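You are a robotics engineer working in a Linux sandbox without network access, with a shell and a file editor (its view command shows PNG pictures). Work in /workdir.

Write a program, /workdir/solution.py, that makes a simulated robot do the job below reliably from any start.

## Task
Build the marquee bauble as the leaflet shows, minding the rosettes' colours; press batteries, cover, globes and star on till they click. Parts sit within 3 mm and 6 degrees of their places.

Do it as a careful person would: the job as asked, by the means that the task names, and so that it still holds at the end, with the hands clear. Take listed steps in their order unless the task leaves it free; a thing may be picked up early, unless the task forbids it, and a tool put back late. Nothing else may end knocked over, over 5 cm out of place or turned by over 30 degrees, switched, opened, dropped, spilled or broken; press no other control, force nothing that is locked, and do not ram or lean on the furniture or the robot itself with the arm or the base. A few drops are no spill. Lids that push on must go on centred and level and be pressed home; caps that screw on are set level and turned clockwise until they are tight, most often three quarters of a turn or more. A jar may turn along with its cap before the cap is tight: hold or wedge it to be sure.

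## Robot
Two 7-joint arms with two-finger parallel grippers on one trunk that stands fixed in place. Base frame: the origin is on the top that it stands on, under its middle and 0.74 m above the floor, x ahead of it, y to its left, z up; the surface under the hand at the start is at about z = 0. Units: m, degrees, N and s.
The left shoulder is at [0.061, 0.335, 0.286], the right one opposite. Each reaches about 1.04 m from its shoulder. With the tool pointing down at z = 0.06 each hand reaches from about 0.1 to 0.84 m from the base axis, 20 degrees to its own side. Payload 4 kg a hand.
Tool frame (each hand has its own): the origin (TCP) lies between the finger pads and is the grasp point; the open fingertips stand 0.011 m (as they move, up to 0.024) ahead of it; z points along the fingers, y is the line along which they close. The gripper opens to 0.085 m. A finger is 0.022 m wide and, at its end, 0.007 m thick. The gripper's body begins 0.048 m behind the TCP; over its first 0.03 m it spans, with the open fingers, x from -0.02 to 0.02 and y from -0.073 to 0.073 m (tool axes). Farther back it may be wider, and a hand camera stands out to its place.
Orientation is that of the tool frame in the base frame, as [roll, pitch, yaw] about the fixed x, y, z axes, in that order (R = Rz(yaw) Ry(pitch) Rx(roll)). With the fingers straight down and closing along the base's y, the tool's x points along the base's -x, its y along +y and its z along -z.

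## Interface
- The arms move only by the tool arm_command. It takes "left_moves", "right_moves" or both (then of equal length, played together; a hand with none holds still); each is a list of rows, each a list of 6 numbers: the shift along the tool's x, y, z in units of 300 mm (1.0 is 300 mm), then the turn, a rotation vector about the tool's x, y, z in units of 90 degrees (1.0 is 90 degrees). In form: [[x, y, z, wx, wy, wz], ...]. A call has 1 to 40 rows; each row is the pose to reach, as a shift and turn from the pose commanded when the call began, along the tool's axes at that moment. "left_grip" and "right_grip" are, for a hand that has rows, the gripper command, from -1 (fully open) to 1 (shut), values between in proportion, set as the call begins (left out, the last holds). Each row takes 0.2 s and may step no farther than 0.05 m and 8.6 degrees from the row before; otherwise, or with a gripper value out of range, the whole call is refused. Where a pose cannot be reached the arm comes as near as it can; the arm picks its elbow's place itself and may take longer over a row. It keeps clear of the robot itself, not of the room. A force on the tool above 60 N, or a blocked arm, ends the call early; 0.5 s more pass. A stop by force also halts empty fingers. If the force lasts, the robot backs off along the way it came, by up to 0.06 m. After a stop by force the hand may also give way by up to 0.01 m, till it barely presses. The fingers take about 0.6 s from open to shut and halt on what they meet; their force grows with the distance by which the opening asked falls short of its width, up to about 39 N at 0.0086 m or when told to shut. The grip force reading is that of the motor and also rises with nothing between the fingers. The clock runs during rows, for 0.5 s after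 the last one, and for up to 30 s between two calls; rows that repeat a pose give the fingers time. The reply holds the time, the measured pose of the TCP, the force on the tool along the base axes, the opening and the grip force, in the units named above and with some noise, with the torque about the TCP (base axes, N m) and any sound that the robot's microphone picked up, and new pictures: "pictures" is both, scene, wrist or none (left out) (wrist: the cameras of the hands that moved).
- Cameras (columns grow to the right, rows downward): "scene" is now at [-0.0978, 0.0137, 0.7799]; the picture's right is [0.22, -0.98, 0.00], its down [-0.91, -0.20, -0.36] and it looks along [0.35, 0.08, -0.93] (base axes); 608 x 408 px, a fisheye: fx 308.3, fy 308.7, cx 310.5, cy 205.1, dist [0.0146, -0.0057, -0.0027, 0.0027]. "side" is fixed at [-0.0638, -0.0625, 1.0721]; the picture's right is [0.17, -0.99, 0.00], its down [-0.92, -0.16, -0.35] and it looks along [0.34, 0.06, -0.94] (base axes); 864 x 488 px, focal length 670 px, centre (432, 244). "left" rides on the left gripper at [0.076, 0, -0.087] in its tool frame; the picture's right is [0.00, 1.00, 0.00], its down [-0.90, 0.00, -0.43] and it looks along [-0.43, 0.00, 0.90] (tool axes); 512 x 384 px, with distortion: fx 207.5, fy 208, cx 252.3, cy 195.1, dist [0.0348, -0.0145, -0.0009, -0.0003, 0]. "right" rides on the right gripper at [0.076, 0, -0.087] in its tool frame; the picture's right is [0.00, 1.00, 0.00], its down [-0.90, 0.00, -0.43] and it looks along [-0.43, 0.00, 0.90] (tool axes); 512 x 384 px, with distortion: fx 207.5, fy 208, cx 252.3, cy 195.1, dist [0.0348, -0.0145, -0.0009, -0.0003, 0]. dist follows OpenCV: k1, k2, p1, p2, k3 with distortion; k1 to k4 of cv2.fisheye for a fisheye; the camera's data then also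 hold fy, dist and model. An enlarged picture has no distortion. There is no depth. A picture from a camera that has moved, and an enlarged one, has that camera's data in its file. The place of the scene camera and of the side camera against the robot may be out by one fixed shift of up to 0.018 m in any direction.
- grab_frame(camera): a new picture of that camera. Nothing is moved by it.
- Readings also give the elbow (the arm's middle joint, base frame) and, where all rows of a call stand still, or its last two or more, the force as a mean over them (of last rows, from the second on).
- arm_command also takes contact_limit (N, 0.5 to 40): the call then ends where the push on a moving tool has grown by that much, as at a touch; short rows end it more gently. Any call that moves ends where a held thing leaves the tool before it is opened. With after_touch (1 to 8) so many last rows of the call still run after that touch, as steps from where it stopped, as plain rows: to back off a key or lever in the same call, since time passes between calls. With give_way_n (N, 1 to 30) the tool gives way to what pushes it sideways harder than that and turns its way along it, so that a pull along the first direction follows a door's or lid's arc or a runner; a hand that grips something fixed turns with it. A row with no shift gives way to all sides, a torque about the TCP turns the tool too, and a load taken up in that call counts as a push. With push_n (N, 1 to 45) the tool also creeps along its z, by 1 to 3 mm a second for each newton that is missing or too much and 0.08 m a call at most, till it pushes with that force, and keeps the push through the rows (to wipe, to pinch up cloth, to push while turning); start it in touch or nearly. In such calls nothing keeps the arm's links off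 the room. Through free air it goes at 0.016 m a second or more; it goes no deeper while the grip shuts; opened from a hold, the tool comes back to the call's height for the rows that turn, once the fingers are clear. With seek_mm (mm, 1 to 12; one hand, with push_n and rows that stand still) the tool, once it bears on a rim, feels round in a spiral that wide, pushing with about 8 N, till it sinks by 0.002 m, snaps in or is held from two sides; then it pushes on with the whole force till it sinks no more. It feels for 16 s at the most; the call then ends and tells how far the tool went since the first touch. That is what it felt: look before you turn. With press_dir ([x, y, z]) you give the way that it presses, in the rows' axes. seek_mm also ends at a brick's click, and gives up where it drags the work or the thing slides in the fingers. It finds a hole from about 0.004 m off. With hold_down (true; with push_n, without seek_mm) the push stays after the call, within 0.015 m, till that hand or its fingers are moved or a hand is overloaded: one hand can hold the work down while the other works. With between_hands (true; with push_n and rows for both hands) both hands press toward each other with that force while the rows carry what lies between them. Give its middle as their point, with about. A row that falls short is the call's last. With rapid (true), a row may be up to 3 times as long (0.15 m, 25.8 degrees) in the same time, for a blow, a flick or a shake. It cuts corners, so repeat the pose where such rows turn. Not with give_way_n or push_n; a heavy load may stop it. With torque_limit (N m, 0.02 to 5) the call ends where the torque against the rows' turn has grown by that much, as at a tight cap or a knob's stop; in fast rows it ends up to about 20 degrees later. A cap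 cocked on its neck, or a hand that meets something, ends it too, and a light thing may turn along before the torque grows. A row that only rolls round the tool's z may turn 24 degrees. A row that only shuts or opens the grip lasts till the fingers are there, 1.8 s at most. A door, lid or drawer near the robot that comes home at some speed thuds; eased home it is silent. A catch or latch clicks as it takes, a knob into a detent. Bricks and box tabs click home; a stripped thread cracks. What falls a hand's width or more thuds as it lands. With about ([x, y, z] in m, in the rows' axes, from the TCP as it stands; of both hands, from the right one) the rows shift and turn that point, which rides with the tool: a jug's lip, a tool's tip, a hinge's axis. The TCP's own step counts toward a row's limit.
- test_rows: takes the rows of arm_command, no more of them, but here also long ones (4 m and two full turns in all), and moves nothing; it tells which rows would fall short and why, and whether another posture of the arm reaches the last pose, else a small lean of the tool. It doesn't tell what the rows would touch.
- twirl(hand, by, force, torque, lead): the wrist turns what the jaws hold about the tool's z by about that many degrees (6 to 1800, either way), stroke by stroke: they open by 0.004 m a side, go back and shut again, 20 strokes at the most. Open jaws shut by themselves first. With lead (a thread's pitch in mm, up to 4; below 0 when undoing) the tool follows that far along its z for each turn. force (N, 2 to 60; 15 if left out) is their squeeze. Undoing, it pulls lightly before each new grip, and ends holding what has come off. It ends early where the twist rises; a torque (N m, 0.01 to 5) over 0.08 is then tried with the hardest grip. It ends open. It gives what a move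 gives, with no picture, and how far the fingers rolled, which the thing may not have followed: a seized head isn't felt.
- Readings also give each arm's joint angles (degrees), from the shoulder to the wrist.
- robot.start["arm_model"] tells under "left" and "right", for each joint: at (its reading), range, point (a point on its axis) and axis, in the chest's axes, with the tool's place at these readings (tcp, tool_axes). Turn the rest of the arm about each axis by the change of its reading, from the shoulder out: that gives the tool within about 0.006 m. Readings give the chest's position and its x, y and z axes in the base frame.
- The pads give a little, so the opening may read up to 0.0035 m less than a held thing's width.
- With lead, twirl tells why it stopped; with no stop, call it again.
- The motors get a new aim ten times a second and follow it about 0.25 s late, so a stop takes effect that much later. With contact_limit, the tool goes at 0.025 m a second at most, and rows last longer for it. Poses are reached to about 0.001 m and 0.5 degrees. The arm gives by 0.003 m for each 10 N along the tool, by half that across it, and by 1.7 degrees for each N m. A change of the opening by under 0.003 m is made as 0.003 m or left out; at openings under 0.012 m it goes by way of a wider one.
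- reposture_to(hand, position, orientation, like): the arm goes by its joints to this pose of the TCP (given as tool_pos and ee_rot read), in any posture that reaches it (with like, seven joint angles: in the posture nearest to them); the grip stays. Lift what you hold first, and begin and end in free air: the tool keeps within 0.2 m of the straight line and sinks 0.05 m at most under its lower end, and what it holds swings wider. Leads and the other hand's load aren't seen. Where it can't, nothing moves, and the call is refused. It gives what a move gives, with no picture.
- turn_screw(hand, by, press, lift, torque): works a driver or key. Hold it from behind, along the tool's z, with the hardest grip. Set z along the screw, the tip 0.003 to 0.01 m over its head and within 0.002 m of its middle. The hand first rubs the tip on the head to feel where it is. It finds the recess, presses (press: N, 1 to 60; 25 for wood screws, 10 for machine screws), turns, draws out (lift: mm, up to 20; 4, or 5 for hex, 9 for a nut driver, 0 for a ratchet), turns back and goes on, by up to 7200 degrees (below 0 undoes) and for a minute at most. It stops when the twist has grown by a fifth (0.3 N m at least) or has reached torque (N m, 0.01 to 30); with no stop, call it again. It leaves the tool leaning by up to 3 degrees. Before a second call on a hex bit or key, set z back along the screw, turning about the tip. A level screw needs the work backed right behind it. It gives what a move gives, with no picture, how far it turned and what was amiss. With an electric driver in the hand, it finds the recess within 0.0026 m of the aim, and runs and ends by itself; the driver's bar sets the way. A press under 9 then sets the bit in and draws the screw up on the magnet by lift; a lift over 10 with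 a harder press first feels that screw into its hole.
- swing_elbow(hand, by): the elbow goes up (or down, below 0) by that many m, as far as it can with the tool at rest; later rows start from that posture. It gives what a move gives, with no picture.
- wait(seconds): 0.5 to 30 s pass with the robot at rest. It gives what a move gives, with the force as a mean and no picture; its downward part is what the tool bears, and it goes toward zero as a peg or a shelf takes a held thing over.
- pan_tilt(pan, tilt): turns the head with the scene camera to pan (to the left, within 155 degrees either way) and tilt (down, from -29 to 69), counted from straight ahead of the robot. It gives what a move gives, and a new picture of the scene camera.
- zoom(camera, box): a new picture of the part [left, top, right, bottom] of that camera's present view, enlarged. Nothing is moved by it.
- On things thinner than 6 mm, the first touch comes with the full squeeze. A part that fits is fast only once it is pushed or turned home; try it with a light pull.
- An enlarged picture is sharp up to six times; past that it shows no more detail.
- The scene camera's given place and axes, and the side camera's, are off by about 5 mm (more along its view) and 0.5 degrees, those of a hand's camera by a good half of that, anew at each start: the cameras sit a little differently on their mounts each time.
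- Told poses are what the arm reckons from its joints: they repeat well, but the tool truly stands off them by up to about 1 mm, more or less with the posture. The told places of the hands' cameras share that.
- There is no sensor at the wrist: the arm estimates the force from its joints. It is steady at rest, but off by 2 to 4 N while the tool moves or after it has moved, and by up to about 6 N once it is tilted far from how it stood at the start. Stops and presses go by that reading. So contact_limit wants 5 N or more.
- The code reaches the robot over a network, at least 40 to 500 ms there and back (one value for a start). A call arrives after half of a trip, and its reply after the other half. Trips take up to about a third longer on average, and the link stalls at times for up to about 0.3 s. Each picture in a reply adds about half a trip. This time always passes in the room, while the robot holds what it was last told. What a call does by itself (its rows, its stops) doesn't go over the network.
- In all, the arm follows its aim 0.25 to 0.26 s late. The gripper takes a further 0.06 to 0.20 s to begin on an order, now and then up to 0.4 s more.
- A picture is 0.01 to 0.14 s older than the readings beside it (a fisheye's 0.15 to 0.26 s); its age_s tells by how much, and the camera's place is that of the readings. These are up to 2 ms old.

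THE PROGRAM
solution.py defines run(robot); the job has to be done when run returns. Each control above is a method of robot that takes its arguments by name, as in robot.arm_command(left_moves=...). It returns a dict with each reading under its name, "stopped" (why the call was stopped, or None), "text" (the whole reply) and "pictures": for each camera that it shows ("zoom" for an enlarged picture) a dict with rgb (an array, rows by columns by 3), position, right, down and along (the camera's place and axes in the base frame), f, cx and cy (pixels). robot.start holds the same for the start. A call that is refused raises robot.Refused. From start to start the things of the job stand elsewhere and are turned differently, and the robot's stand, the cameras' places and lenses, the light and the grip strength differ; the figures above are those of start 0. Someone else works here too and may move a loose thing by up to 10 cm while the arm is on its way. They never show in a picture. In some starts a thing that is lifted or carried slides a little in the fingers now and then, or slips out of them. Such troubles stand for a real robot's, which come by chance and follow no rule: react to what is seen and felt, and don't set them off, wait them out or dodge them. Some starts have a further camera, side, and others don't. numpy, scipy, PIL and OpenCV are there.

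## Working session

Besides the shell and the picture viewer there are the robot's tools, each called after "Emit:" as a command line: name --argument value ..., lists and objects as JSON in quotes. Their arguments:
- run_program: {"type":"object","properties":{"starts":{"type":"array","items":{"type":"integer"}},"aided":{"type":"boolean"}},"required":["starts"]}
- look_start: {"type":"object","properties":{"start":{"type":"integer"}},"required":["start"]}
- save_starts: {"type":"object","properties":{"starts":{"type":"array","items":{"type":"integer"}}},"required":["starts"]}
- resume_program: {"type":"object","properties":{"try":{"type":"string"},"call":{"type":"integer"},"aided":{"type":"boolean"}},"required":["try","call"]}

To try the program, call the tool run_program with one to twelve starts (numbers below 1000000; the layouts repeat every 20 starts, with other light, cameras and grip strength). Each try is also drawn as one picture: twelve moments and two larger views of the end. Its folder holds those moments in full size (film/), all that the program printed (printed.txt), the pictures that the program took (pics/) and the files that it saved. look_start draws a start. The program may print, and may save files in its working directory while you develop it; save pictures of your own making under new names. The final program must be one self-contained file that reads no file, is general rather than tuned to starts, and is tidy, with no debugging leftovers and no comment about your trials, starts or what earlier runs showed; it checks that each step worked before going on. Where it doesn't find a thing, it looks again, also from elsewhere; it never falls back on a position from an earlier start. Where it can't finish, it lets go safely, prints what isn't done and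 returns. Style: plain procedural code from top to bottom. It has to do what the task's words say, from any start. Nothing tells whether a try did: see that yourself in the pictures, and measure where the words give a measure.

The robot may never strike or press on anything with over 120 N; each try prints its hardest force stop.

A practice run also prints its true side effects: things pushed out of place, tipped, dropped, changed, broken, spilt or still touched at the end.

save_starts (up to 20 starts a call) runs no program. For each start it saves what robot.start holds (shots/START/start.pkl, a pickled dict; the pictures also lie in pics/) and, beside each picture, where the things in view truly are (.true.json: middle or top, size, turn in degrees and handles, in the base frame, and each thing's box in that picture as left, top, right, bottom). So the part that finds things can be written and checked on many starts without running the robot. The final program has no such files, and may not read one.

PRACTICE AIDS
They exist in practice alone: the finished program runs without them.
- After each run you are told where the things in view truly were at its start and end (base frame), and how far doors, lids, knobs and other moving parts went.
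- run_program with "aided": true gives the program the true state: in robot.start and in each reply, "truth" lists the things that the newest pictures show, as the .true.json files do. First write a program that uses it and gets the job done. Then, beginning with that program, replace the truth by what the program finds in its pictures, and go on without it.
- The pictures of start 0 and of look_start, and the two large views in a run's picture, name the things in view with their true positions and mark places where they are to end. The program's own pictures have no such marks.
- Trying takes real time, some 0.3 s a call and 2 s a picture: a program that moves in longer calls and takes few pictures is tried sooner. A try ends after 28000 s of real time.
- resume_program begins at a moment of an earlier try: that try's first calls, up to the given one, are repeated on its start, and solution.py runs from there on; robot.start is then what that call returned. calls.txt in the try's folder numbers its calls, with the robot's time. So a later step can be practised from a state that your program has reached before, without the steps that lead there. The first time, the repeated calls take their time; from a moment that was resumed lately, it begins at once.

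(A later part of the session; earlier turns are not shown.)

View /workdir/runs/024_start113/film.png

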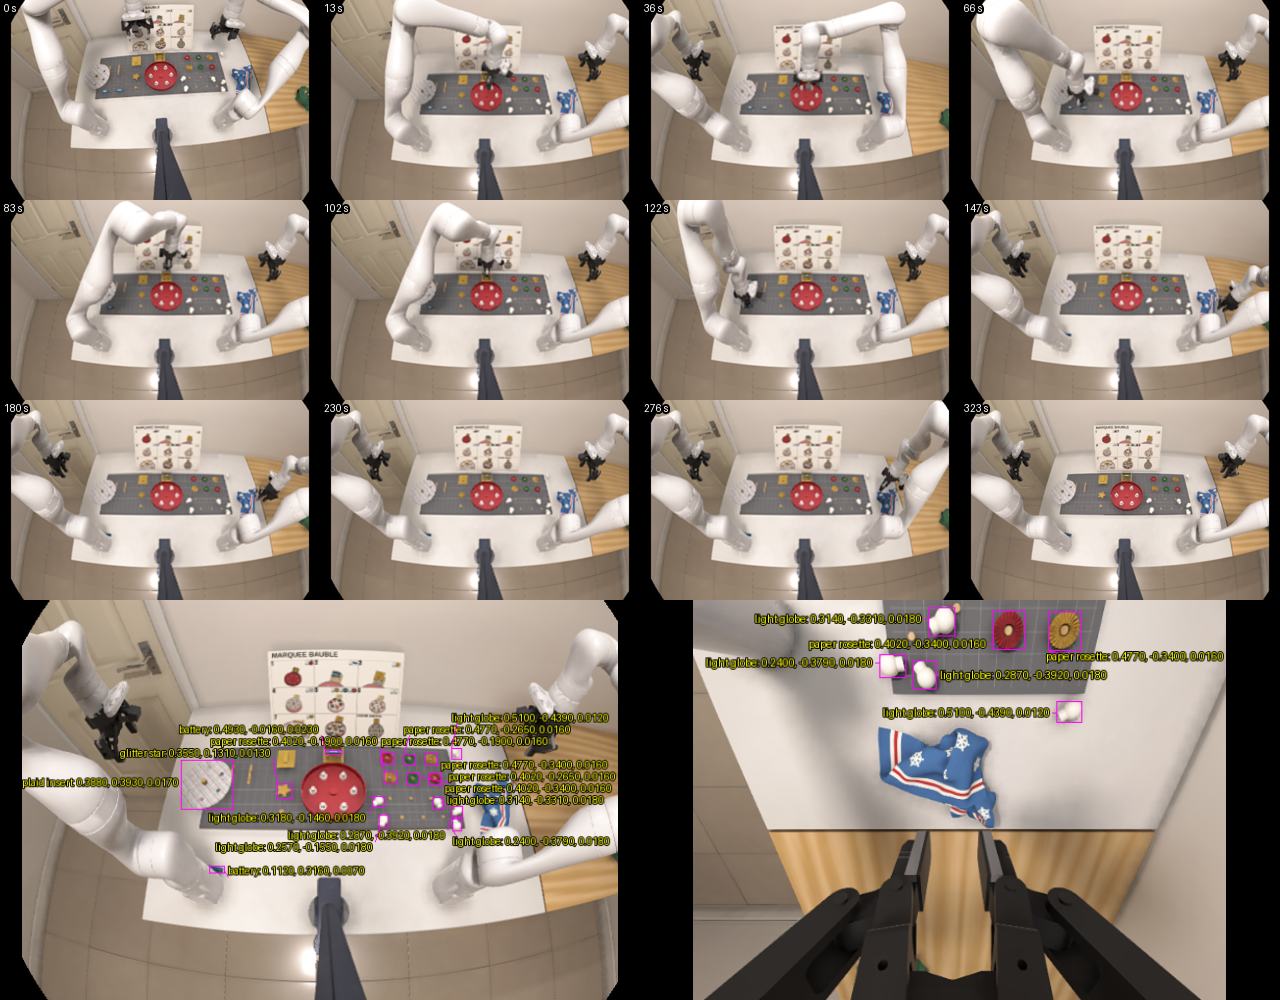

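```bash
cd /workdir; diff -r my/src src_024 && echo same; cat my/mk.sh; wc -l my/src/*; cat my/src/a_head.py my/src/b_geom.py my/src/c_motion.py
```

```text
same
cd /workdir; cat my/src/*.py > solution.py; [ "$1" = final ] || cat my/dev.py $1 >> solution.py; python3 -c "import solution" ; rm -f log.txt; wc -l solution.py
   50 my/src/a_head.py
   80 my/src/b_geom.py
  209 my/src/c_motion.py
   48 my/src/d_camera.py
  136 my/src/e_parts.py
  138 my/src/f_vision.py
  133 my/src/g_search.py
  157 my/src/h_plan.py
  231 my/src/i_look.py
  436 my/src/j_work.py
 1618 total
"""Builds the marquee bauble: batteries, cover, insert, rosettes, globes and star, in the leaflet's order."""
import contextlib
import functools
import heapq
import itertools
import re

import cv2
import numpy as np
from scipy.ndimage import map_coordinates, maximum_filter
from scipy.optimize import least_squares
from scipy.spatial.transform import Rotation

MM = 0.001
UP = np.array([0.0, 0.0, 1.0])
HANDS = ("left", "right")

# The robot.
SHOULDER = {"left": np.array([0.061, 0.335, 0.286]), "right": np.array([0.061, -0.335, 0.286])}
SIDE = {"left": 1, "right": -1}
WRIST_BEHIND_TCP = 0.31
WRIST_REACH = (0.25, 0.705)
CROSSING = 0.28         # how far a hand may go over to the other side
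ARM_RADIUS, TRUNK_RADIUS = 0.075, 0.11
CAMERA_IN_TOOL = np.array([0.076, 0.0, -0.0865])
CAMERA_AXES_IN_TOOL = np.array([[0.0, -0.903, -0.43], [1.0, 0.0, 0.0], [0.0, -0.43, 0.903]])
FULL_OPENING = 0.085
PARKED_JOINTS = [-45.0, 10.0, -25.0, 104.0, 4.0, 72.0, 110.0]

# The way of working.
CARRY_HEIGHT = 0.125    # of the TCP, on the way from one place to another
STAND_OFF = 0.07        # how far short of a thing the hand takes its last look
STANDING_LEAN = 62      # the most that the tool leans to set a thing down upright
MEETING_POINT = (0.40, 0.0, 0.40)   # where one hand passes a thing to the other
ROOMY = 15.0            # a gap in millimetres that is as good as any
SURE_SCORE = 0.35       # sightings over this count as obstacles
GOOD_FIT = 0.7          # the share of an outline that a close look has to bear out

# What the program knows at the moment; filled in as it goes.
aim = {}        # hand -> commanded pose of the TCP
latest = {}     # the newest readings
lens = {}       # camera -> correction of its told place and axes
plains = {}     # camera -> its newest plain picture
site = {}       # poses of the mat, the leaflet and the tray, and the free spots on the mat
bumps = []      # places where the fingertips met something unseen
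shunned = []    # hands and poses that the arm did not get to
loose = {}      # name -> scores and poses of such things as were seen lying about
placed = []     # name and pose in the tray's frame of what has been built in
held = {}       # the thing in hand: name, hand, width, its pose in the tool frame, the tool's at the pick, and more
clicks = []     # the times at which something was heard to snap home


# ---------------------------------------------------------------- geometry

def unit(vector):
    return vector / np.linalg.norm(vector, axis=-1, keepdims=True)


def wrap(angle, period=360.0):
    return (angle + period / 2) % period - period / 2


def heading(vector):
    return np.degrees(np.arctan2(vector[1], vector[0]))


def level(angle):
    """The level unit vector with that heading."""
    return np.array([np.cos(np.radians(angle)), np.sin(np.radians(angle)), 0.0])


def turn(vector):
    """The rotation matrix of a rotation vector in degrees."""
    return Rotation.from_rotvec(vector, degrees=True).as_matrix()


def turn_vector(matrix):
    return Rotation.from_matrix(matrix).as_rotvec(degrees=True)


def frame(position, axes=None):
    """A pose as a 4 x 4 matrix."""
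    pose = np.eye(4)
    pose[:3, 3] = position
    if axes is not None:
        pose[:3, :3] = axes
    return pose


def apply(pose, points):
    return np.asarray(points) @ pose[:3, :3].T + pose[:3, 3]


def shifted(pose, shift):
    return frame(shift) @ pose


def spun(angle):
    """A turn about the z axis, as a pose."""
    return frame(np.zeros(3), turn(UP * angle))


def leaning(lean):
    """The rotation that tips the vertical towards the level vector lean, by its length in degrees."""
    return turn([-lean[1], lean[0], 0.0])


def lean_of(axis):
    """The lean that tips the vertical onto this axis."""
    sine = np.hypot(axis[0], axis[1])
    return axis[:2] / max(sine, 1e-9) * np.degrees(np.arctan2(sine, axis[2]))


def tool_axes(yaw, lean=(0.0, 0.0)):
    """Fingers down, the camera on the side that yaw points to, the wrist leaning towards lean."""
    return leaning(lean) @ np.column_stack([level(yaw), level(yaw - 90), -UP])


def yaw_and_lean(pose):
    lean = lean_of(-pose[:3, 2])
    return heading(leaning(lean).T @ pose[:3, 0]), lean


def wrist_of(pose):
    return pose[:3, 3] - WRIST_BEHIND_TCP * pose[:3, 2]


def fingertip(opening):
    """How far the fingertips stand ahead of the TCP."""
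    return np.interp(opening, [0, 0.015, 0.027, 0.042, 0.06, 0.085], [24, 24, 23.5, 22, 19, 11]) * MM


# ---------------------------------------------------------------- moving

def heed(reply):
    """Keeps a reply's readings, notes a click in it, and hands it on."""
    latest.update(reply)
    if re.search(r"heard:.*(snap|click)", reply["text"]):
        clicks.append(latest["time_s"])
    return reply


def measured(hand):
    axes = Rotation.from_euler("xyz", latest[hand + "_ee_rot"], degrees=True).as_matrix()
    return frame(latest[hand + "_tool_pos"], axes)


def opening(hand):
    return latest[hand + "_opening"]


def twist(hand, pose):
    """About what the last joint reads at this pose."""
    bearing = heading(wrist_of(pose) - SHOULDER[hand])
    return wrap(SIDE[hand] * (bearing - yaw_and_lean(pose)[0]) - 20)


def within_reach(hand, pose):
    distance = np.linalg.norm(wrist_of(pose) - SHOULDER[hand])
    return WRIST_REACH[0] <= distance <= WRIST_REACH[1] and SIDE[hand] * pose[1, 3] > -CROSSING


def stretch(start, goal, step, sweep, extra_turn=0.0):
    """Poses from start to goal, at most step apart and turning by at most sweep."""
    yaw, lean = yaw_and_lean(start)
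    goal_yaw, goal_lean = yaw_and_lean(goal)
    yaw_change = wrap(goal_yaw - yaw) + extra_turn
    shift = goal[:3, 3] - start[:3, 3]
    angle = abs(yaw_change) + np.linalg.norm(goal_lean - lean)
    count = int(max(1, np.ceil(np.linalg.norm(shift) / step), np.ceil(angle / sweep)))
    return [frame(start[:3, 3] + part * shift, tool_axes(yaw + part * yaw_change, lean + part * (goal_lean - lean)))
            for part in np.arange(1, count + 1) / count]


def route(hand, goal):
    """A way through free air that keeps the wrist off the shoulder and its last joint off the stops."""
    start = aim[hand]
    now = latest[hand + "_joint angles"][6]
    bearings = [heading(wrist_of(pose) - SHOULDER[hand]) for pose in (start, goal)]
    yaw_change = wrap(yaw_and_lean(goal)[0] - yaw_and_lean(start)[0])
    then = now + wrap(twist(hand, start) - now) + SIDE[hand] * (wrap(bearings[1] - bearings[0]) - yaw_change)
    poses = stretch(start, goal, 0.05, 15.0, SIDE[hand] * (then - wrap(then)))
    for pose in poses[:-1]:
        gap = wrist_of(pose) - SHOULDER[hand]
        least = np.sqrt(max(WRIST_REACH[0] ** 2 - gap[2] ** 2, 0.0))
        pose[:2, 3] += unit(gap[:2]) * max(0.0, least - np.linalg.norm(gap[:2]))
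    return [pose for pair in zip([start] + poses, poses) for pose in stretch(*pair, 0.08, 20.0)]


def as_rows(start, poses):
    rows, before = [], np.zeros(3)
    for pose in poses:
        step = np.linalg.inv(start) @ pose
        vector = turn_vector(step[:3, :3])
        other = vector - 360 * vector / max(np.linalg.norm(vector), 1e-9)
        before = other if np.linalg.norm(other - before) < np.linalg.norm(vector - before) - 90 else vector
        rows.append([float(value) for value in np.concatenate([step[:3, 3] / 0.3, before / 90])])
    return rows


def can_follow(robot, hand, poses):
    """Whether the arm gets through these poses, and can still turn a little either way at the last."""
    poses = poses[::-1][::1 + len(poses) // 38][::-1] + [poses[-1] @ spun(angle) for angle in (8, -8)]
    return "fall short" not in robot.test_rows(**{hand + "_moves": as_rows(aim[hand], poses)})["text"]


def play(robot, hand, poses, width=None, **options):
    """One arm_command through these poses; keeps track of the commanded pose."""
    start, goal = aim[hand], poses[-1]
    if width is not None:
        options[hand + "_grip"] = float(np.clip(1 - 2 * width / FULL_OPENING, -1, 1))
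    reply = heed(robot.arm_command(**{hand + "_moves": as_rows(start, poses)}, **options))
    now = measured(hand)
    way = goal[:3, 3] - start[:3, 3]
    if held and "left the tool" in (reply["stopped"] or ""):
        held["lost at"] = now
    if reply["stopped"] and "row's line" in reply["stopped"] and np.linalg.norm(way) > MM:
        aim[hand] = frame(start[:3, 3] + unit(way) * ((now - start)[:3, 3] @ unit(way)), goal[:3, :3])
    elif reply["stopped"]:
        aim[hand] = now
    else:
        aim[hand] = goal
    return reply


def off_by(hand, pose):
    """How far the tool stands from a pose, in metres and degrees."""
    gap = np.linalg.inv(pose) @ measured(hand)
    return np.linalg.norm(gap[:3, 3]), np.linalg.norm(turn_vector(gap[:3, :3]))


def follow(robot, hand, poses, width=None, **options):
    """Plays a way of any length and comes to rest; False if the tool did not get there."""
    poses = poses + poses[-1:]
    while poses:
        turned = np.cumsum([np.linalg.norm(turn_vector(a[:3, :3].T @ b[:3, :3]))
                            for a, b in zip([aim[hand]] + poses, poses)])
        count = min(40, np.searchsorted(turned, 170.0))
        if play(robot, hand, poses[:count], width, **options)["stopped"]:
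            return False
        poses = poses[count:]
    distance, angle = off_by(hand, aim[hand])
    if distance > 3 * MM or angle > 2:
        aim[hand] = measured(hand)
        return False
    return True


def move(robot, hand, goal, width=None, step=0.03):
    """Goes straight to a pose nearby."""
    return any(follow(robot, hand, stretch(aim[hand], goal, step, 8.0), width) for _ in range(2))


def corrected(hand, goal):
    """The pose to command for a goal nearby, allowing for how far the arm stands off its present aim."""
    return aim[hand] @ np.linalg.inv(measured(hand)) @ goal


def home_in(robot, hand, goal, way):
    """Comes up to a pose along this way, in two steps that take out the arm's error."""
    return all(move(robot, hand, corrected(hand, shifted(goal, -part * way))) for part in (0.006, 0.0))


def feel(robot, hand, goal, force=7.0):
    """Goes slowly to a pose nearby and stops at a touch; gives how far short of it the tool stands, in millimetres."""
    way, goal_to_command = unit((goal - measured(hand))[:3, 3]), corrected(hand, goal)
    play(robot, hand, stretch(aim[hand], goal_to_command, 4 * MM, 8.0) + [goal_to_command], contact_limit=force)
    return (goal - measured(hand))[:3, 3] @ way / MM


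def back_off(robot, hand, shift):
    """Draws the tool away from where it stands."""
    move(robot, hand, shifted(measured(hand), shift))


def raised(pose):
    return shifted(pose, UP * max(0.0, CARRY_HEIGHT - pose[2, 3]))


def rise(robot, hand):
    if aim[hand][2, 3] < CARRY_HEIGHT - 0.03:
        move(robot, hand, raised(aim[hand]), step=0.04)


def swing(robot, hand, goal, width=None):
    """Goes to a raised pose through free air, and keeps back from the leaflet on the way."""
    rise(robot, hand)
    if np.linalg.norm((goal - aim[hand])[:3]) > 0.3:
        for pose in (aim[hand], goal):
            if pose[0, 3] > 0.53:
                follow(robot, hand, route(hand, shifted(pose, [0.5 - pose[0, 3], 0, 0.02])), rapid=True)
    return any(follow(robot, hand, route(hand, goal), width, rapid=True) for _ in range(2))


def contorted(hand):
    """Whether the wrist has got into a posture that leaves its joints little room."""
    joints = latest[hand + "_joint angles"]
    return joints[5] < 0 or abs(joints[4]) > 135


def reposture(robot, hand, goal):
    """Takes the arm back to its usual posture; where it finds no way there, again with the elbow lower."""
    angles = Rotation.from_matrix(goal[:3, :3]).as_euler("xyz", degrees=True)
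    for drop in (0.0, 0.05, 0.05):
        with contextlib.suppress(robot.Refused):
            if drop:
                heed(robot.swing_elbow(hand=hand, by=-drop))
            heed(robot.reposture_to(hand=hand, position=goal[:3, 3].tolist(), orientation=angles.tolist(),
                                    like=PARKED_JOINTS))
            break
    aim[hand] = measured(hand)


def park(robot, hand, afresh=False):
    """Takes the hand out of the way, and if need be the arm back to its usual posture."""
    goal = frame([0.33, SIDE[hand] * 0.50, 0.30], tool_axes(-SIDE[hand] * 90))
    there = off_by(hand, goal)[0] < 0.02 or swing(robot, hand, goal)
    if afresh or not there or contorted(hand):
        reposture(robot, hand, goal)


def travel(robot, hand, goal, width=None):
    """Goes to a raised pose; where the arm falls short of it, once more from its usual posture."""
    if swing(robot, hand, goal, width):
        return True
    park(robot, hand, afresh=True)
    return swing(robot, hand, goal, width)


def set_grip(robot, hand, width):
    play(robot, hand, [aim[hand]], width)


def other_hand(hand):
    return HANDS[1 - HANDS.index(hand)]


def make_room(robot, hand):
    park(robot, other_hand(hand))
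```

```bash
cd /workdir; cat my/src/h_plan.py my/src/i_look.py
```

```text
# ---------------------------------------------------------------- planning

def obstacles():
    """What stands around, as upright prisms: outline, top, middle and radius."""
    things = [(name, site["tray"] @ seat) for name, seat in placed]
    things += [(name, pose) for name in loose for score, pose in loose[name] if score > SURE_SCORE]
    pieces = [apply(site["mat"], MAT)] + [apply(site["tray"], corners) for corners in tray_solids()] + bumps
    pieces += [apply(pose, corners) for name, pose in things for _, corners in SHAPES[name]]
    middles = [corners[:, :2].mean(axis=0) for corners in pieces]
    return [(hull_of(corners[:, :2]), corners[:, 2].max(), middle, np.hypot(*(corners[:, :2] - middle).T).max())
            for corners, middle in zip(pieces, middles)]


@functools.cache
def hand_points(width):
    grids = []
    for corners in hand_blocks(width):
        ends = zip(corners.min(axis=0), corners.max(axis=0))
        steps = [np.linspace(low, high, int(min((high - low) / 0.007, 7)) + 2) for low, high in ends]
        grids.append(np.meshgrid(*steps))
    return np.concatenate([np.stack(grid, axis=-1).reshape(-1, 3) for grid in grids])


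def clearance(pose, width, around):
    """The hand's least gap to anything, in millimetres, up to ROOMY. Heights are known well, so they count fourfold."""
    points = apply(pose, hand_points(width))
    x, y, z = apply(np.linalg.inv(site["leaflet"]), points).T / MM
    in_front = 0.87 * (LEAFLET_AHEAD + LEAFLET_SLOPE * z - x)
    leaflet = np.max([in_front, np.abs(y) - LEAFLET_HALF, z - LEAFLET_TOP], axis=0)
    gap = min(ROOMY, 4 * z.min(), leaflet.min() - 5, WALL_AHEAD - x.max() - 5)
    points = points[z < 70]
    for (_, corners, _, normals), top, middle, radius in around:
        near = points[points[:, 2] < top + ROOMY * MM / 4]
        near = near[np.hypot(*(near[:, :2] - middle).T) < radius + ROOMY * MM]
        if len(near):
            aside = (near[:, :2] @ normals.T - (corners * normals).sum(axis=1)).max(axis=1)
            gap = min(gap, np.maximum(aside, 4 * (near[:, 2] - top)).min() / MM)
    return gap


def effort(hand, pose):
    """The cost of taking this hand to the pose: a wrist near its stop or folded back, much turning, a long way."""
    lean, angle = lean_of(-pose[:3, 2]), twist(hand, pose)
    turning = abs(angle - twist(hand, aim[hand])) + np.linalg.norm(lean - lean_of(-aim[hand][:3, 2]))
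    folded = lean @ unit((SHOULDER[hand] - pose[:3, 3])[:2])
    return (max(0.0, abs(angle) - 135) / 2 + max(0.0, folded - 10) / 2 + turning / 60 + min(turning, 20) / 10
            + 10 * np.linalg.norm((pose - aim[hand])[:3, 3]) + 80 * max(0.0, -SIDE[hand] * pose[1, 3] - 0.1))


def ranked(options, least):
    """The options (cost, hand, pose, width, ...) that are within reach and clear of things, the best first."""
    around = obstacles()
    queue = [(cost + effort(hand, pose), number, False)
             for number, (cost, hand, pose, *_) in enumerate(options) if within_reach(hand, pose)]
    heapq.heapify(queue)
    while queue:
        cost, number, rated = heapq.heappop(queue)
        if rated:
            yield options[number]
        elif (gap := clearance(*options[number][2:4], around)) > least:
            heapq.heappush(queue, (cost + ROOMY - gap, number, True))


def among(hand, pose, known):
    """Whether much the same pose of this hand is in the list."""
    return any(hand == other and np.abs((pose - one) * [1, 1, 1, 6]).max() < 0.2 for other, one in known)


def choose(robot, options, least=4.0):
    """The best of the options that the arm can get to, if need be from its usual posture; or None."""
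    for afresh in (False, True):
        refused = []
        for option in itertools.islice(ranked(options, least), 300):
            _, hand, pose, *_ = option
            if among(hand, pose, refused + shunned):
                continue
            make_room(robot, hand)
            if afresh and hand not in dict(refused):
                park(robot, hand, afresh)
            if can_follow(robot, hand, route(hand, raised(pose)) + [pose]):
                return option
            refused.append((hand, pose))
        if not refused:
            break
    return None


def tilt_of(pose):
    return np.linalg.norm(lean_of(pose[:3, 2]))


def lies_flat(name, pose):
    return name == "globe" and tilt_of(pose) > 25


def rolled_upright(pose, up):
    """The pose rolled about its x axis till its z axis is as near to up as it gets."""
    side = unit(np.cross(up, pose[:3, 0]))
    return frame(pose[:3, 3], np.column_stack([pose[:3, 0], side, np.cross(pose[:3, 0], side)]))


def ways_to_hold_lying(pose):
    """For a globe on its side: best from its crown, so that it can be stood up; else anyhow, also end to end."""
    crown, middle = heading(pose[:3, 2]), pose[:3, 3]
    for side, spin, roll in itertools.product((0, 180, 20, -20, 160, 200), (0, -6, 6, -12, 12), range(-45, 36, 4)):
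        lean = tilt_of(pose) + roll
        can_stand = side == 0 and lean <= STANDING_LEAN
        cost = abs(lean - 52) / 3 if can_stand else 40 + abs(roll) / 3 + abs(wrap(side, 180)) / 2
        axes = turn(pose[:3, 2] * spin) @ tool_axes(crown + side) @ turn([0, roll, 0])
        yield cost + abs(spin) / 2, axes, middle, GRIPS["globe"][1]
    for side, roll in itertools.product((90, 270, 75, 105, 255, 285), range(-45, 46, 5)):
        axes = tool_axes(crown + side) @ turn([0, roll, 0])
        yield 48 + abs(roll) / 3 + abs(wrap(side - 90, 180)) / 2, axes, middle - 0.0035 * level(crown), GLOBE_LENGTH + 1


def ways_to_hold(name, pose):
    """Costs, the tool's axes, and the points and widths at which the thing can be taken."""
    point, width, _, _, sides, most = GRIPS[name]
    spins = (0, -5, 5, -10, 10) if name == "battery" else (0,)
    copies = range(0, 360, 72) if name == "star" else (0,)
    rolls = list(range(-most, most + 1, 5))
    if name in ROSETTES + ("star", "cover") and tilt_of(pose) > 12:
        rolls += range(most + 10, 51 if name == "cover" else 101, 10)
    if name == "battery":
        pose = rolled_upright(pose, UP)
        for side, aside, roll in itertools.product((90, 270), (0, -4, 4), (0, -15, 15)):     # end to end
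            axes = pose[:3, :3] @ tool_axes(side) @ turn([0, roll, 0])
            yield 60 + abs(aside) + abs(roll) / 3, axes, apply(pose, [0, aside * MM, 3 * MM]), BATTERY_LENGTH
    elif sides is ROUND:
        pose = frame(pose[:3, 3], leaning(lean_of(pose[:3, 2])))
    for copy, side, spin, roll in itertools.product(copies, sides, spins, rolls):
        base = pose @ spun(copy)
        axes = base[:3, :3] @ turn([spin, 0, 0]) @ tool_axes(side) @ turn([0, roll, 0])
        awkward = 15 * (roll > most) + 2 * max(0.0, np.linalg.norm(lean_of(-axes[:, 2])) - 38)
        higher = 8 * np.sin(np.radians(roll)) if name == "cover" and roll > most else 0.0     # to clear its plate
        yield abs(roll) + abs(spin) / 2 + awkward, axes, apply(base, (point + UP * higher) * MM), width


def gripping(axes, point, width, depth):
    """The tool's pose at which the fingertips, shut to this width, reach so many millimetres past the point."""
    return frame(point - (fingertip(width * MM) - depth * MM) * axes[:, 2], axes)


def plan_grasp(robot, name, pose):
    """The hand, the tool's pose and the opening with which to take the thing, and its width there; or None."""
    ways, depths = ways_to_hold_lying(pose) if lies_flat(name, pose) else ways_to_hold(name, pose), GRIPS[name][3]
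    if name in ROSETTES and tilt_of(pose) > 12:     # nothing may back it from below
        depths = (5.5,) + depths
    options = []
    for (cost, axes, point, width), depth in itertools.product(ways, depths):
        tool = gripping(axes, point, width, depth)
        options += [(cost + 2 * (depths[0] - depth) + (14 - room) / 2, hand, tool, (width + room) * MM, width)
                    for hand in HANDS for room in (14, 7)]
    best = choose(robot, options, least=1.0) or choose(robot, options, least=-4.0)
    return best and best[1:]


# ---------------------------------------------------------------- looking around

def note(name, score, pose):
    """Remembers where a thing lies, in place of what was known about that spot."""
    apart = 1.3 * size_of(name)
    others = [entry for entry in loose.get(name, []) if np.linalg.norm((entry[1] - pose)[:2, 3]) > apart]
    loose[name] = sorted(others + [(score, pose)], key=lambda entry: -entry[0])


def lying_at(name, point):
    """The point at the height that such a thing has when it lies there: on the mat, the table or in the tray."""
    ground = 0 if within(hull_of(apply(site["mat"], MAT)[:, :2]), point[None, :2])[0] else -6
    if np.linalg.norm(point[:2] - site["tray"][:2, 3]) < 0.095:
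        ground = 21 if "insert" in dict(placed) else 3
    return np.append(point[:2], (RESTS[name][0] + ground) * MM)


def plausible(name, pose):
    return abs(pose[2, 3] - lying_at(name, pose[:3, 3])[2]) < 0.026


def note_all(name, views, reach, most, askew=False):
    """Notes such things around the middles of these pictures, at the height that they have where they lie."""
    found = [(score, picture, pose) for picture, middle in views for score, quality, pose
             in sightings(picture, name, middle + UP * (RESTS[name][0] - 3) * MM, reach, most, askew) if quality > 0.35]
    for score, picture, pose in sorted(found, key=lambda entry: entry[0]):
        pixel, height = project(picture, eye(picture), pose[:3, 3]), lying_at(name, pose[:3, 3])[2]
        note(name, score, frame(on_plane(picture, eye(picture), pixel, height), pose[:3, :3]))


def scene_pictures(robot):
    """Three overlapping views of the table with the arms out of the way, each with its middle."""
    for hand in HANDS:
        park(robot, hand)
    middles = [np.array([0.35, y, 0.0]) for y in (0.0, 0.36, -0.36)]
    corners = [(x, y, 0.01) for x in (-0.29, 0.29) for y in (-0.22, 0.22)]
    return [(zoom_on(robot, "scene", middle + corners, 0.02), middle) for middle in middles]


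def free_spots(picture):
    """Places on the mat where there is nothing but mat, each with how many millimetres that holds all round."""
    cell = 2.0
    xs, ys = np.arange(-115, 175, cell), np.arange(-260, 260, cell)
    points = apply(site["mat"], np.stack(np.meshgrid(xs, ys, [6.0], indexing="ij"), axis=-1)[:, :, 0] * MM)
    pixels = project(picture, eye(picture), points).astype(np.float32)
    rgb = cv2.medianBlur(cv2.remap(picture["rgb"], pixels[..., 0], pixels[..., 1], cv2.INTER_LINEAR), 3) + 12.0
    ratio = np.log(rgb / np.median(rgb, axis=(0, 1)))
    bare = (np.ptp(ratio, axis=2) < 0.2) & (np.abs(ratio.mean(axis=2) + 0.1) < 0.4)
    room = cv2.distanceTransform(np.pad(bare, 1).astype(np.uint8), cv2.DIST_L2, 5)[1:-1, 1:-1] * cell
    room += np.linspace(0, 0.01, room.size).reshape(room.shape)
    best = (room == maximum_filter(room, 13)) & (room > 24)
    return list(zip(points[best], room[best]))


def leaflet_pose(picture):
    """The mat's pose, shifted sideways to where the lines between the leaflet's panels show."""
    heights, ys = np.meshgrid(np.arange(15, 65), np.arange(-290, 291), indexing="ij")
    points = apply(site["mat"], np.stack([LEAFLET_AHEAD + LEAFLET_SLOPE * heights, ys, heights], axis=-1) * MM)
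    light = sample(tinted(picture, TINTS["light"][0]), project(picture, eye(picture), points))
    darker = np.minimum(np.roll(light, 4, axis=1), np.roll(light, -4, axis=1)) - light
    lines = np.percentile(maximum_filter(darker, (1, 5)), 30, axis=0)
    shift = max(range(-70, 71), key=lambda y: np.interp(np.add(LEAFLET_LINES, y), ys[0], lines).sum())
    return site["mat"] @ frame([0, shift * MM, 0])


def survey(robot, names):
    """Notes anew where the scene camera sees these things."""
    views = scene_pictures(robot)
    site["spots"], site["leaflet"] = free_spots(views[0][0]), leaflet_pose(views[0][0])
    for name in names:
        loose[name] = []
        note_all(name, views, 0.3, 10 if name == "globe" else 3)


def sweep(robot, names):
    """Looks the table over for these things with the hands' cameras."""
    for x, y in itertools.product((0.44, 0.22), (0.5, 0.3, 0.1, -0.1, -0.3, -0.5)):
        middle = np.array([x, y, 0.0])
        options = [(np.hypot(*lean) / 3, hand, looking_at(middle, 0.28, yaw, lean), FULL_OPENING)
                   for hand in HANDS for yaw in range(0, 360, 45) for lean in ((0, 0), (20, 0))]
        best = choose(robot, options)
        if best and travel(robot, best[1], best[2], FULL_OPENING):
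            picture = zoom_on(robot, best[1], middle, 0.16)
            for name in names:
                note_all(name, [(picture, middle)], 0.14, 4, askew=name in ROSETTES)


def stands(pose):
    """Whether a globe's ball is too high up for the globe to be lying on its side."""
    return pose[2, 3] > lying_at("globe", pose[:3, 3])[2] + 3.5 * MM


def refit_globe(pictures, pose):
    """A globe stands on its neck or lies on its side: its height tells which, and its outline where the neck points."""
    best = fit(pictures, SHAPES["globe"], pose, SLACK["globe"])
    if best[1] < 0.93 or not lies_flat("globe", best[0]):
        starts = [resting("globe", best[0][:3, 3], yaw) for yaw in range(0, 360, 30)]
        best = best_of(fit(pictures, SHAPES["globe"], start, SLACK["globe"], spans=(4, 2, 0.8)) for start in starts)
    upright = fit(pictures, SHAPES["globe"], frame(best[0][:3, 3]), (9, 9, 6, 0.01, 0.01, 0.01), spans=(2.5, 1.5, 0.8))
    return upright if stands(upright[0]) and upright[1] > best[1] - 0.03 else best


def refit(pictures, name, pose):
    """The best fit of the thing near the pose; if it fits badly, also as it would lie propped up on something."""
    if name == "globe":
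        return refit_globe(pictures, pose)
    best = fit(pictures, SHAPES[name], pose, SLACK[name])
    for lean, angle in itertools.product((15, 35, 60), range(0, 360, 45)):
        if best[1] < 0.78:
            start = frame(pose[:3, 3], leaning(lean * level(angle)) @ leaning(lean_of(pose[:3, 2])).T @ pose[:3, :3])
            other = fit(pictures, SHAPES[name], start, SLACK[name], spans=(5, 3, 1.5, 0.8))
            best = other if other[1] > best[1] + 0.02 else best
    return best


def inspect(robot, hand, name, guess, reach):
    """A close look for the thing within reach of the guess: its pose and the picture, or None.
    Others of its kind that show up are noted."""
    picture = zoom_on(robot, hand, guess[:3, 3], size_of(name) + reach)
    found = sightings(picture, name, lying_at(name, guess[:3, 3]), reach, 3)
    fits = [refit([picture], name, pose) for _, quality, pose in found if quality > 0.25]
    good = [pose for pose, quality in fits if quality > GOOD_FIT and plausible(name, pose)]
    if not good and could_be(picture, name, guess):
        pose, quality = refit([picture], name, guess)
        good = [pose] if quality > GOOD_FIT and plausible(name, pose) and could_be(picture, name, pose) else []
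    good.sort(key=lambda pose: np.linalg.norm((pose - guess)[:2, 3]))
    for pose in good[::-1]:
        note(name, 1.0, pose)
    if not good:
        return None
    loose[name] = [entry for entry in loose[name] if entry[1] is not good[0]]
    return good[0], picture


def views_of(robot, point, margin):
    """Pictures of a place from up to three sides."""
    pictures, yaws = [], range(0, 360, 30)
    for _ in range(3):
        best = choose(robot, [(0, hand, looking_at(point, 0.25, yaw), FULL_OPENING, yaw)
                              for hand in HANDS for yaw in yaws])
        if best and travel(robot, best[1], best[2], FULL_OPENING):
            pictures.append(zoom_on(robot, best[1], point, margin))
            yaws = [yaw for yaw in yaws if abs(wrap(yaw - best[4])) > 80]
    return pictures


def find_askew(pictures, name, middle, reach):
    """The pose of such a thing that lies at any height and tilt, from pictures from several sides; or None."""
    rough = []
    for picture, height in zip(pictures * 2, (0.016, 0.036, 0.026, 0.036, 0.016)):
        for _, _, pose in sightings(picture, name, np.append(middle[:2], height), reach, 2, askew=True):
            pixel = project(picture, eye(picture), pose[:3, 3])
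            starts = [frame(on_plane(picture, eye(picture), pixel, z * MM), pose[:3, :3]) for z in range(6, 55, 7)]
            rough.append(best_of(fit(pictures, SHAPES[name], start, SLACK[name], spans=(5, 2.5)) for start in starts))
    rough.sort(key=lambda one: -one[1])
    fits = [refit(pictures, name, pose) for pose, _ in rough[:3]]
    fits = [one for one in fits if any(could_be(picture, name, one[0], askew=True) for picture in pictures)]
    return best_of([(None, 0.6)] + fits)[0]


def study(robot, name, guess):
    """Looks from several sides for a thing near the guess that lies askew or half hidden; gives its pose, or None."""
    pictures = views_of(robot, guess[:3, 3], size_of(name) + 0.11)
    for picture in pictures if name == "cover" else []:     # its edge doesn't show against the box
        picture["blinds"].append(apply(site["tray"], SHAPES["tray"][0][1]))
    return find_askew(pictures, name, guess[:3, 3], 0.11)


def tray_points():
    return np.concatenate([apply(site["tray"], corners) for _, corners in SHAPES["tray"]])


def spot_tray(picture, middle, reach):
    """Finds the tray in a wide picture; False if it is not there."""
    for _, quality, pose in sightings(picture, "tray", middle, reach, 3):
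        if quality > 0.3 and np.linalg.norm((pose - site.get("mat", pose))[:3, 3]) < 0.2:
            site["tray"] = pose
            return True
    return False


def find_tray(robot):
    """Finds the tray with the scene camera."""
    return any(spot_tray(picture, middle, 0.3) for picture, middle in scene_pictures(robot))


def look_at_tray(robot, hand, yaw, lean=(0.0, 0.0)):
    """A picture of the whole tray from above, or None."""
    make_room(robot, hand)
    if not travel(robot, hand, looking_at(apply(site["tray"], [0.02, 0, 0.025]), 0.22, yaw, lean)):
        return None
    return zoom_on(robot, hand, tray_points(), 0.01)


def sight_posts(robot, hand):
    """Finds the tray exactly by its rim, box and posts; gives the picture, or None."""
    picture = look_at_tray(robot, hand, -SIDE[hand] * 110)
    if picture is None or not spot_tray(picture, site["tray"][:3, 3], 0.12):
        return None
    tray, quality = fit([picture], SHAPES["posts"], site["tray"], SLACK["tray"], spans=(5, 3, 1.5, 0.8, 0.8))
    if quality > 0.5:
        site["tray"] = tray
    return picture


def calibrate(robot, hand):
    """Finds how this hand's camera sits, from four views of the posts."""
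    lens[hand] = np.zeros(6)
    pictures = [sight_posts(robot, hand), look_at_tray(robot, hand, -SIDE[hand] * 180),
                look_at_tray(robot, hand, -SIDE[hand] * 90, 20 * level(SIDE[hand] * 80)[:2]),
                look_at_tray(robot, hand, -SIDE[hand] * 20)]
    if None in pictures:
        return False
    site["tray"], quality = fit(pictures, SHAPES["posts"], site["tray"], SLACK["tray"] + LENS_SLACK,
                                spans=(7, 5, 3, 1.5, 0.8, 0.8))
    return quality > 0.55


def get_bearings(robot):
    """Finds the tray and calibrates the cameras on it."""
    turn_head(robot, 0, 62)
    if not find_tray(robot):
        return False
    seen = site["mat"] = site["tray"]
    if not all(calibrate(robot, hand) or calibrate(robot, hand) for hand in HANDS):
        return False
    lens["scene"] = np.append((site["tray"] - seen)[:2, 3] / MM, np.zeros(4))
    site["mat"] = site["tray"]
    return True
```

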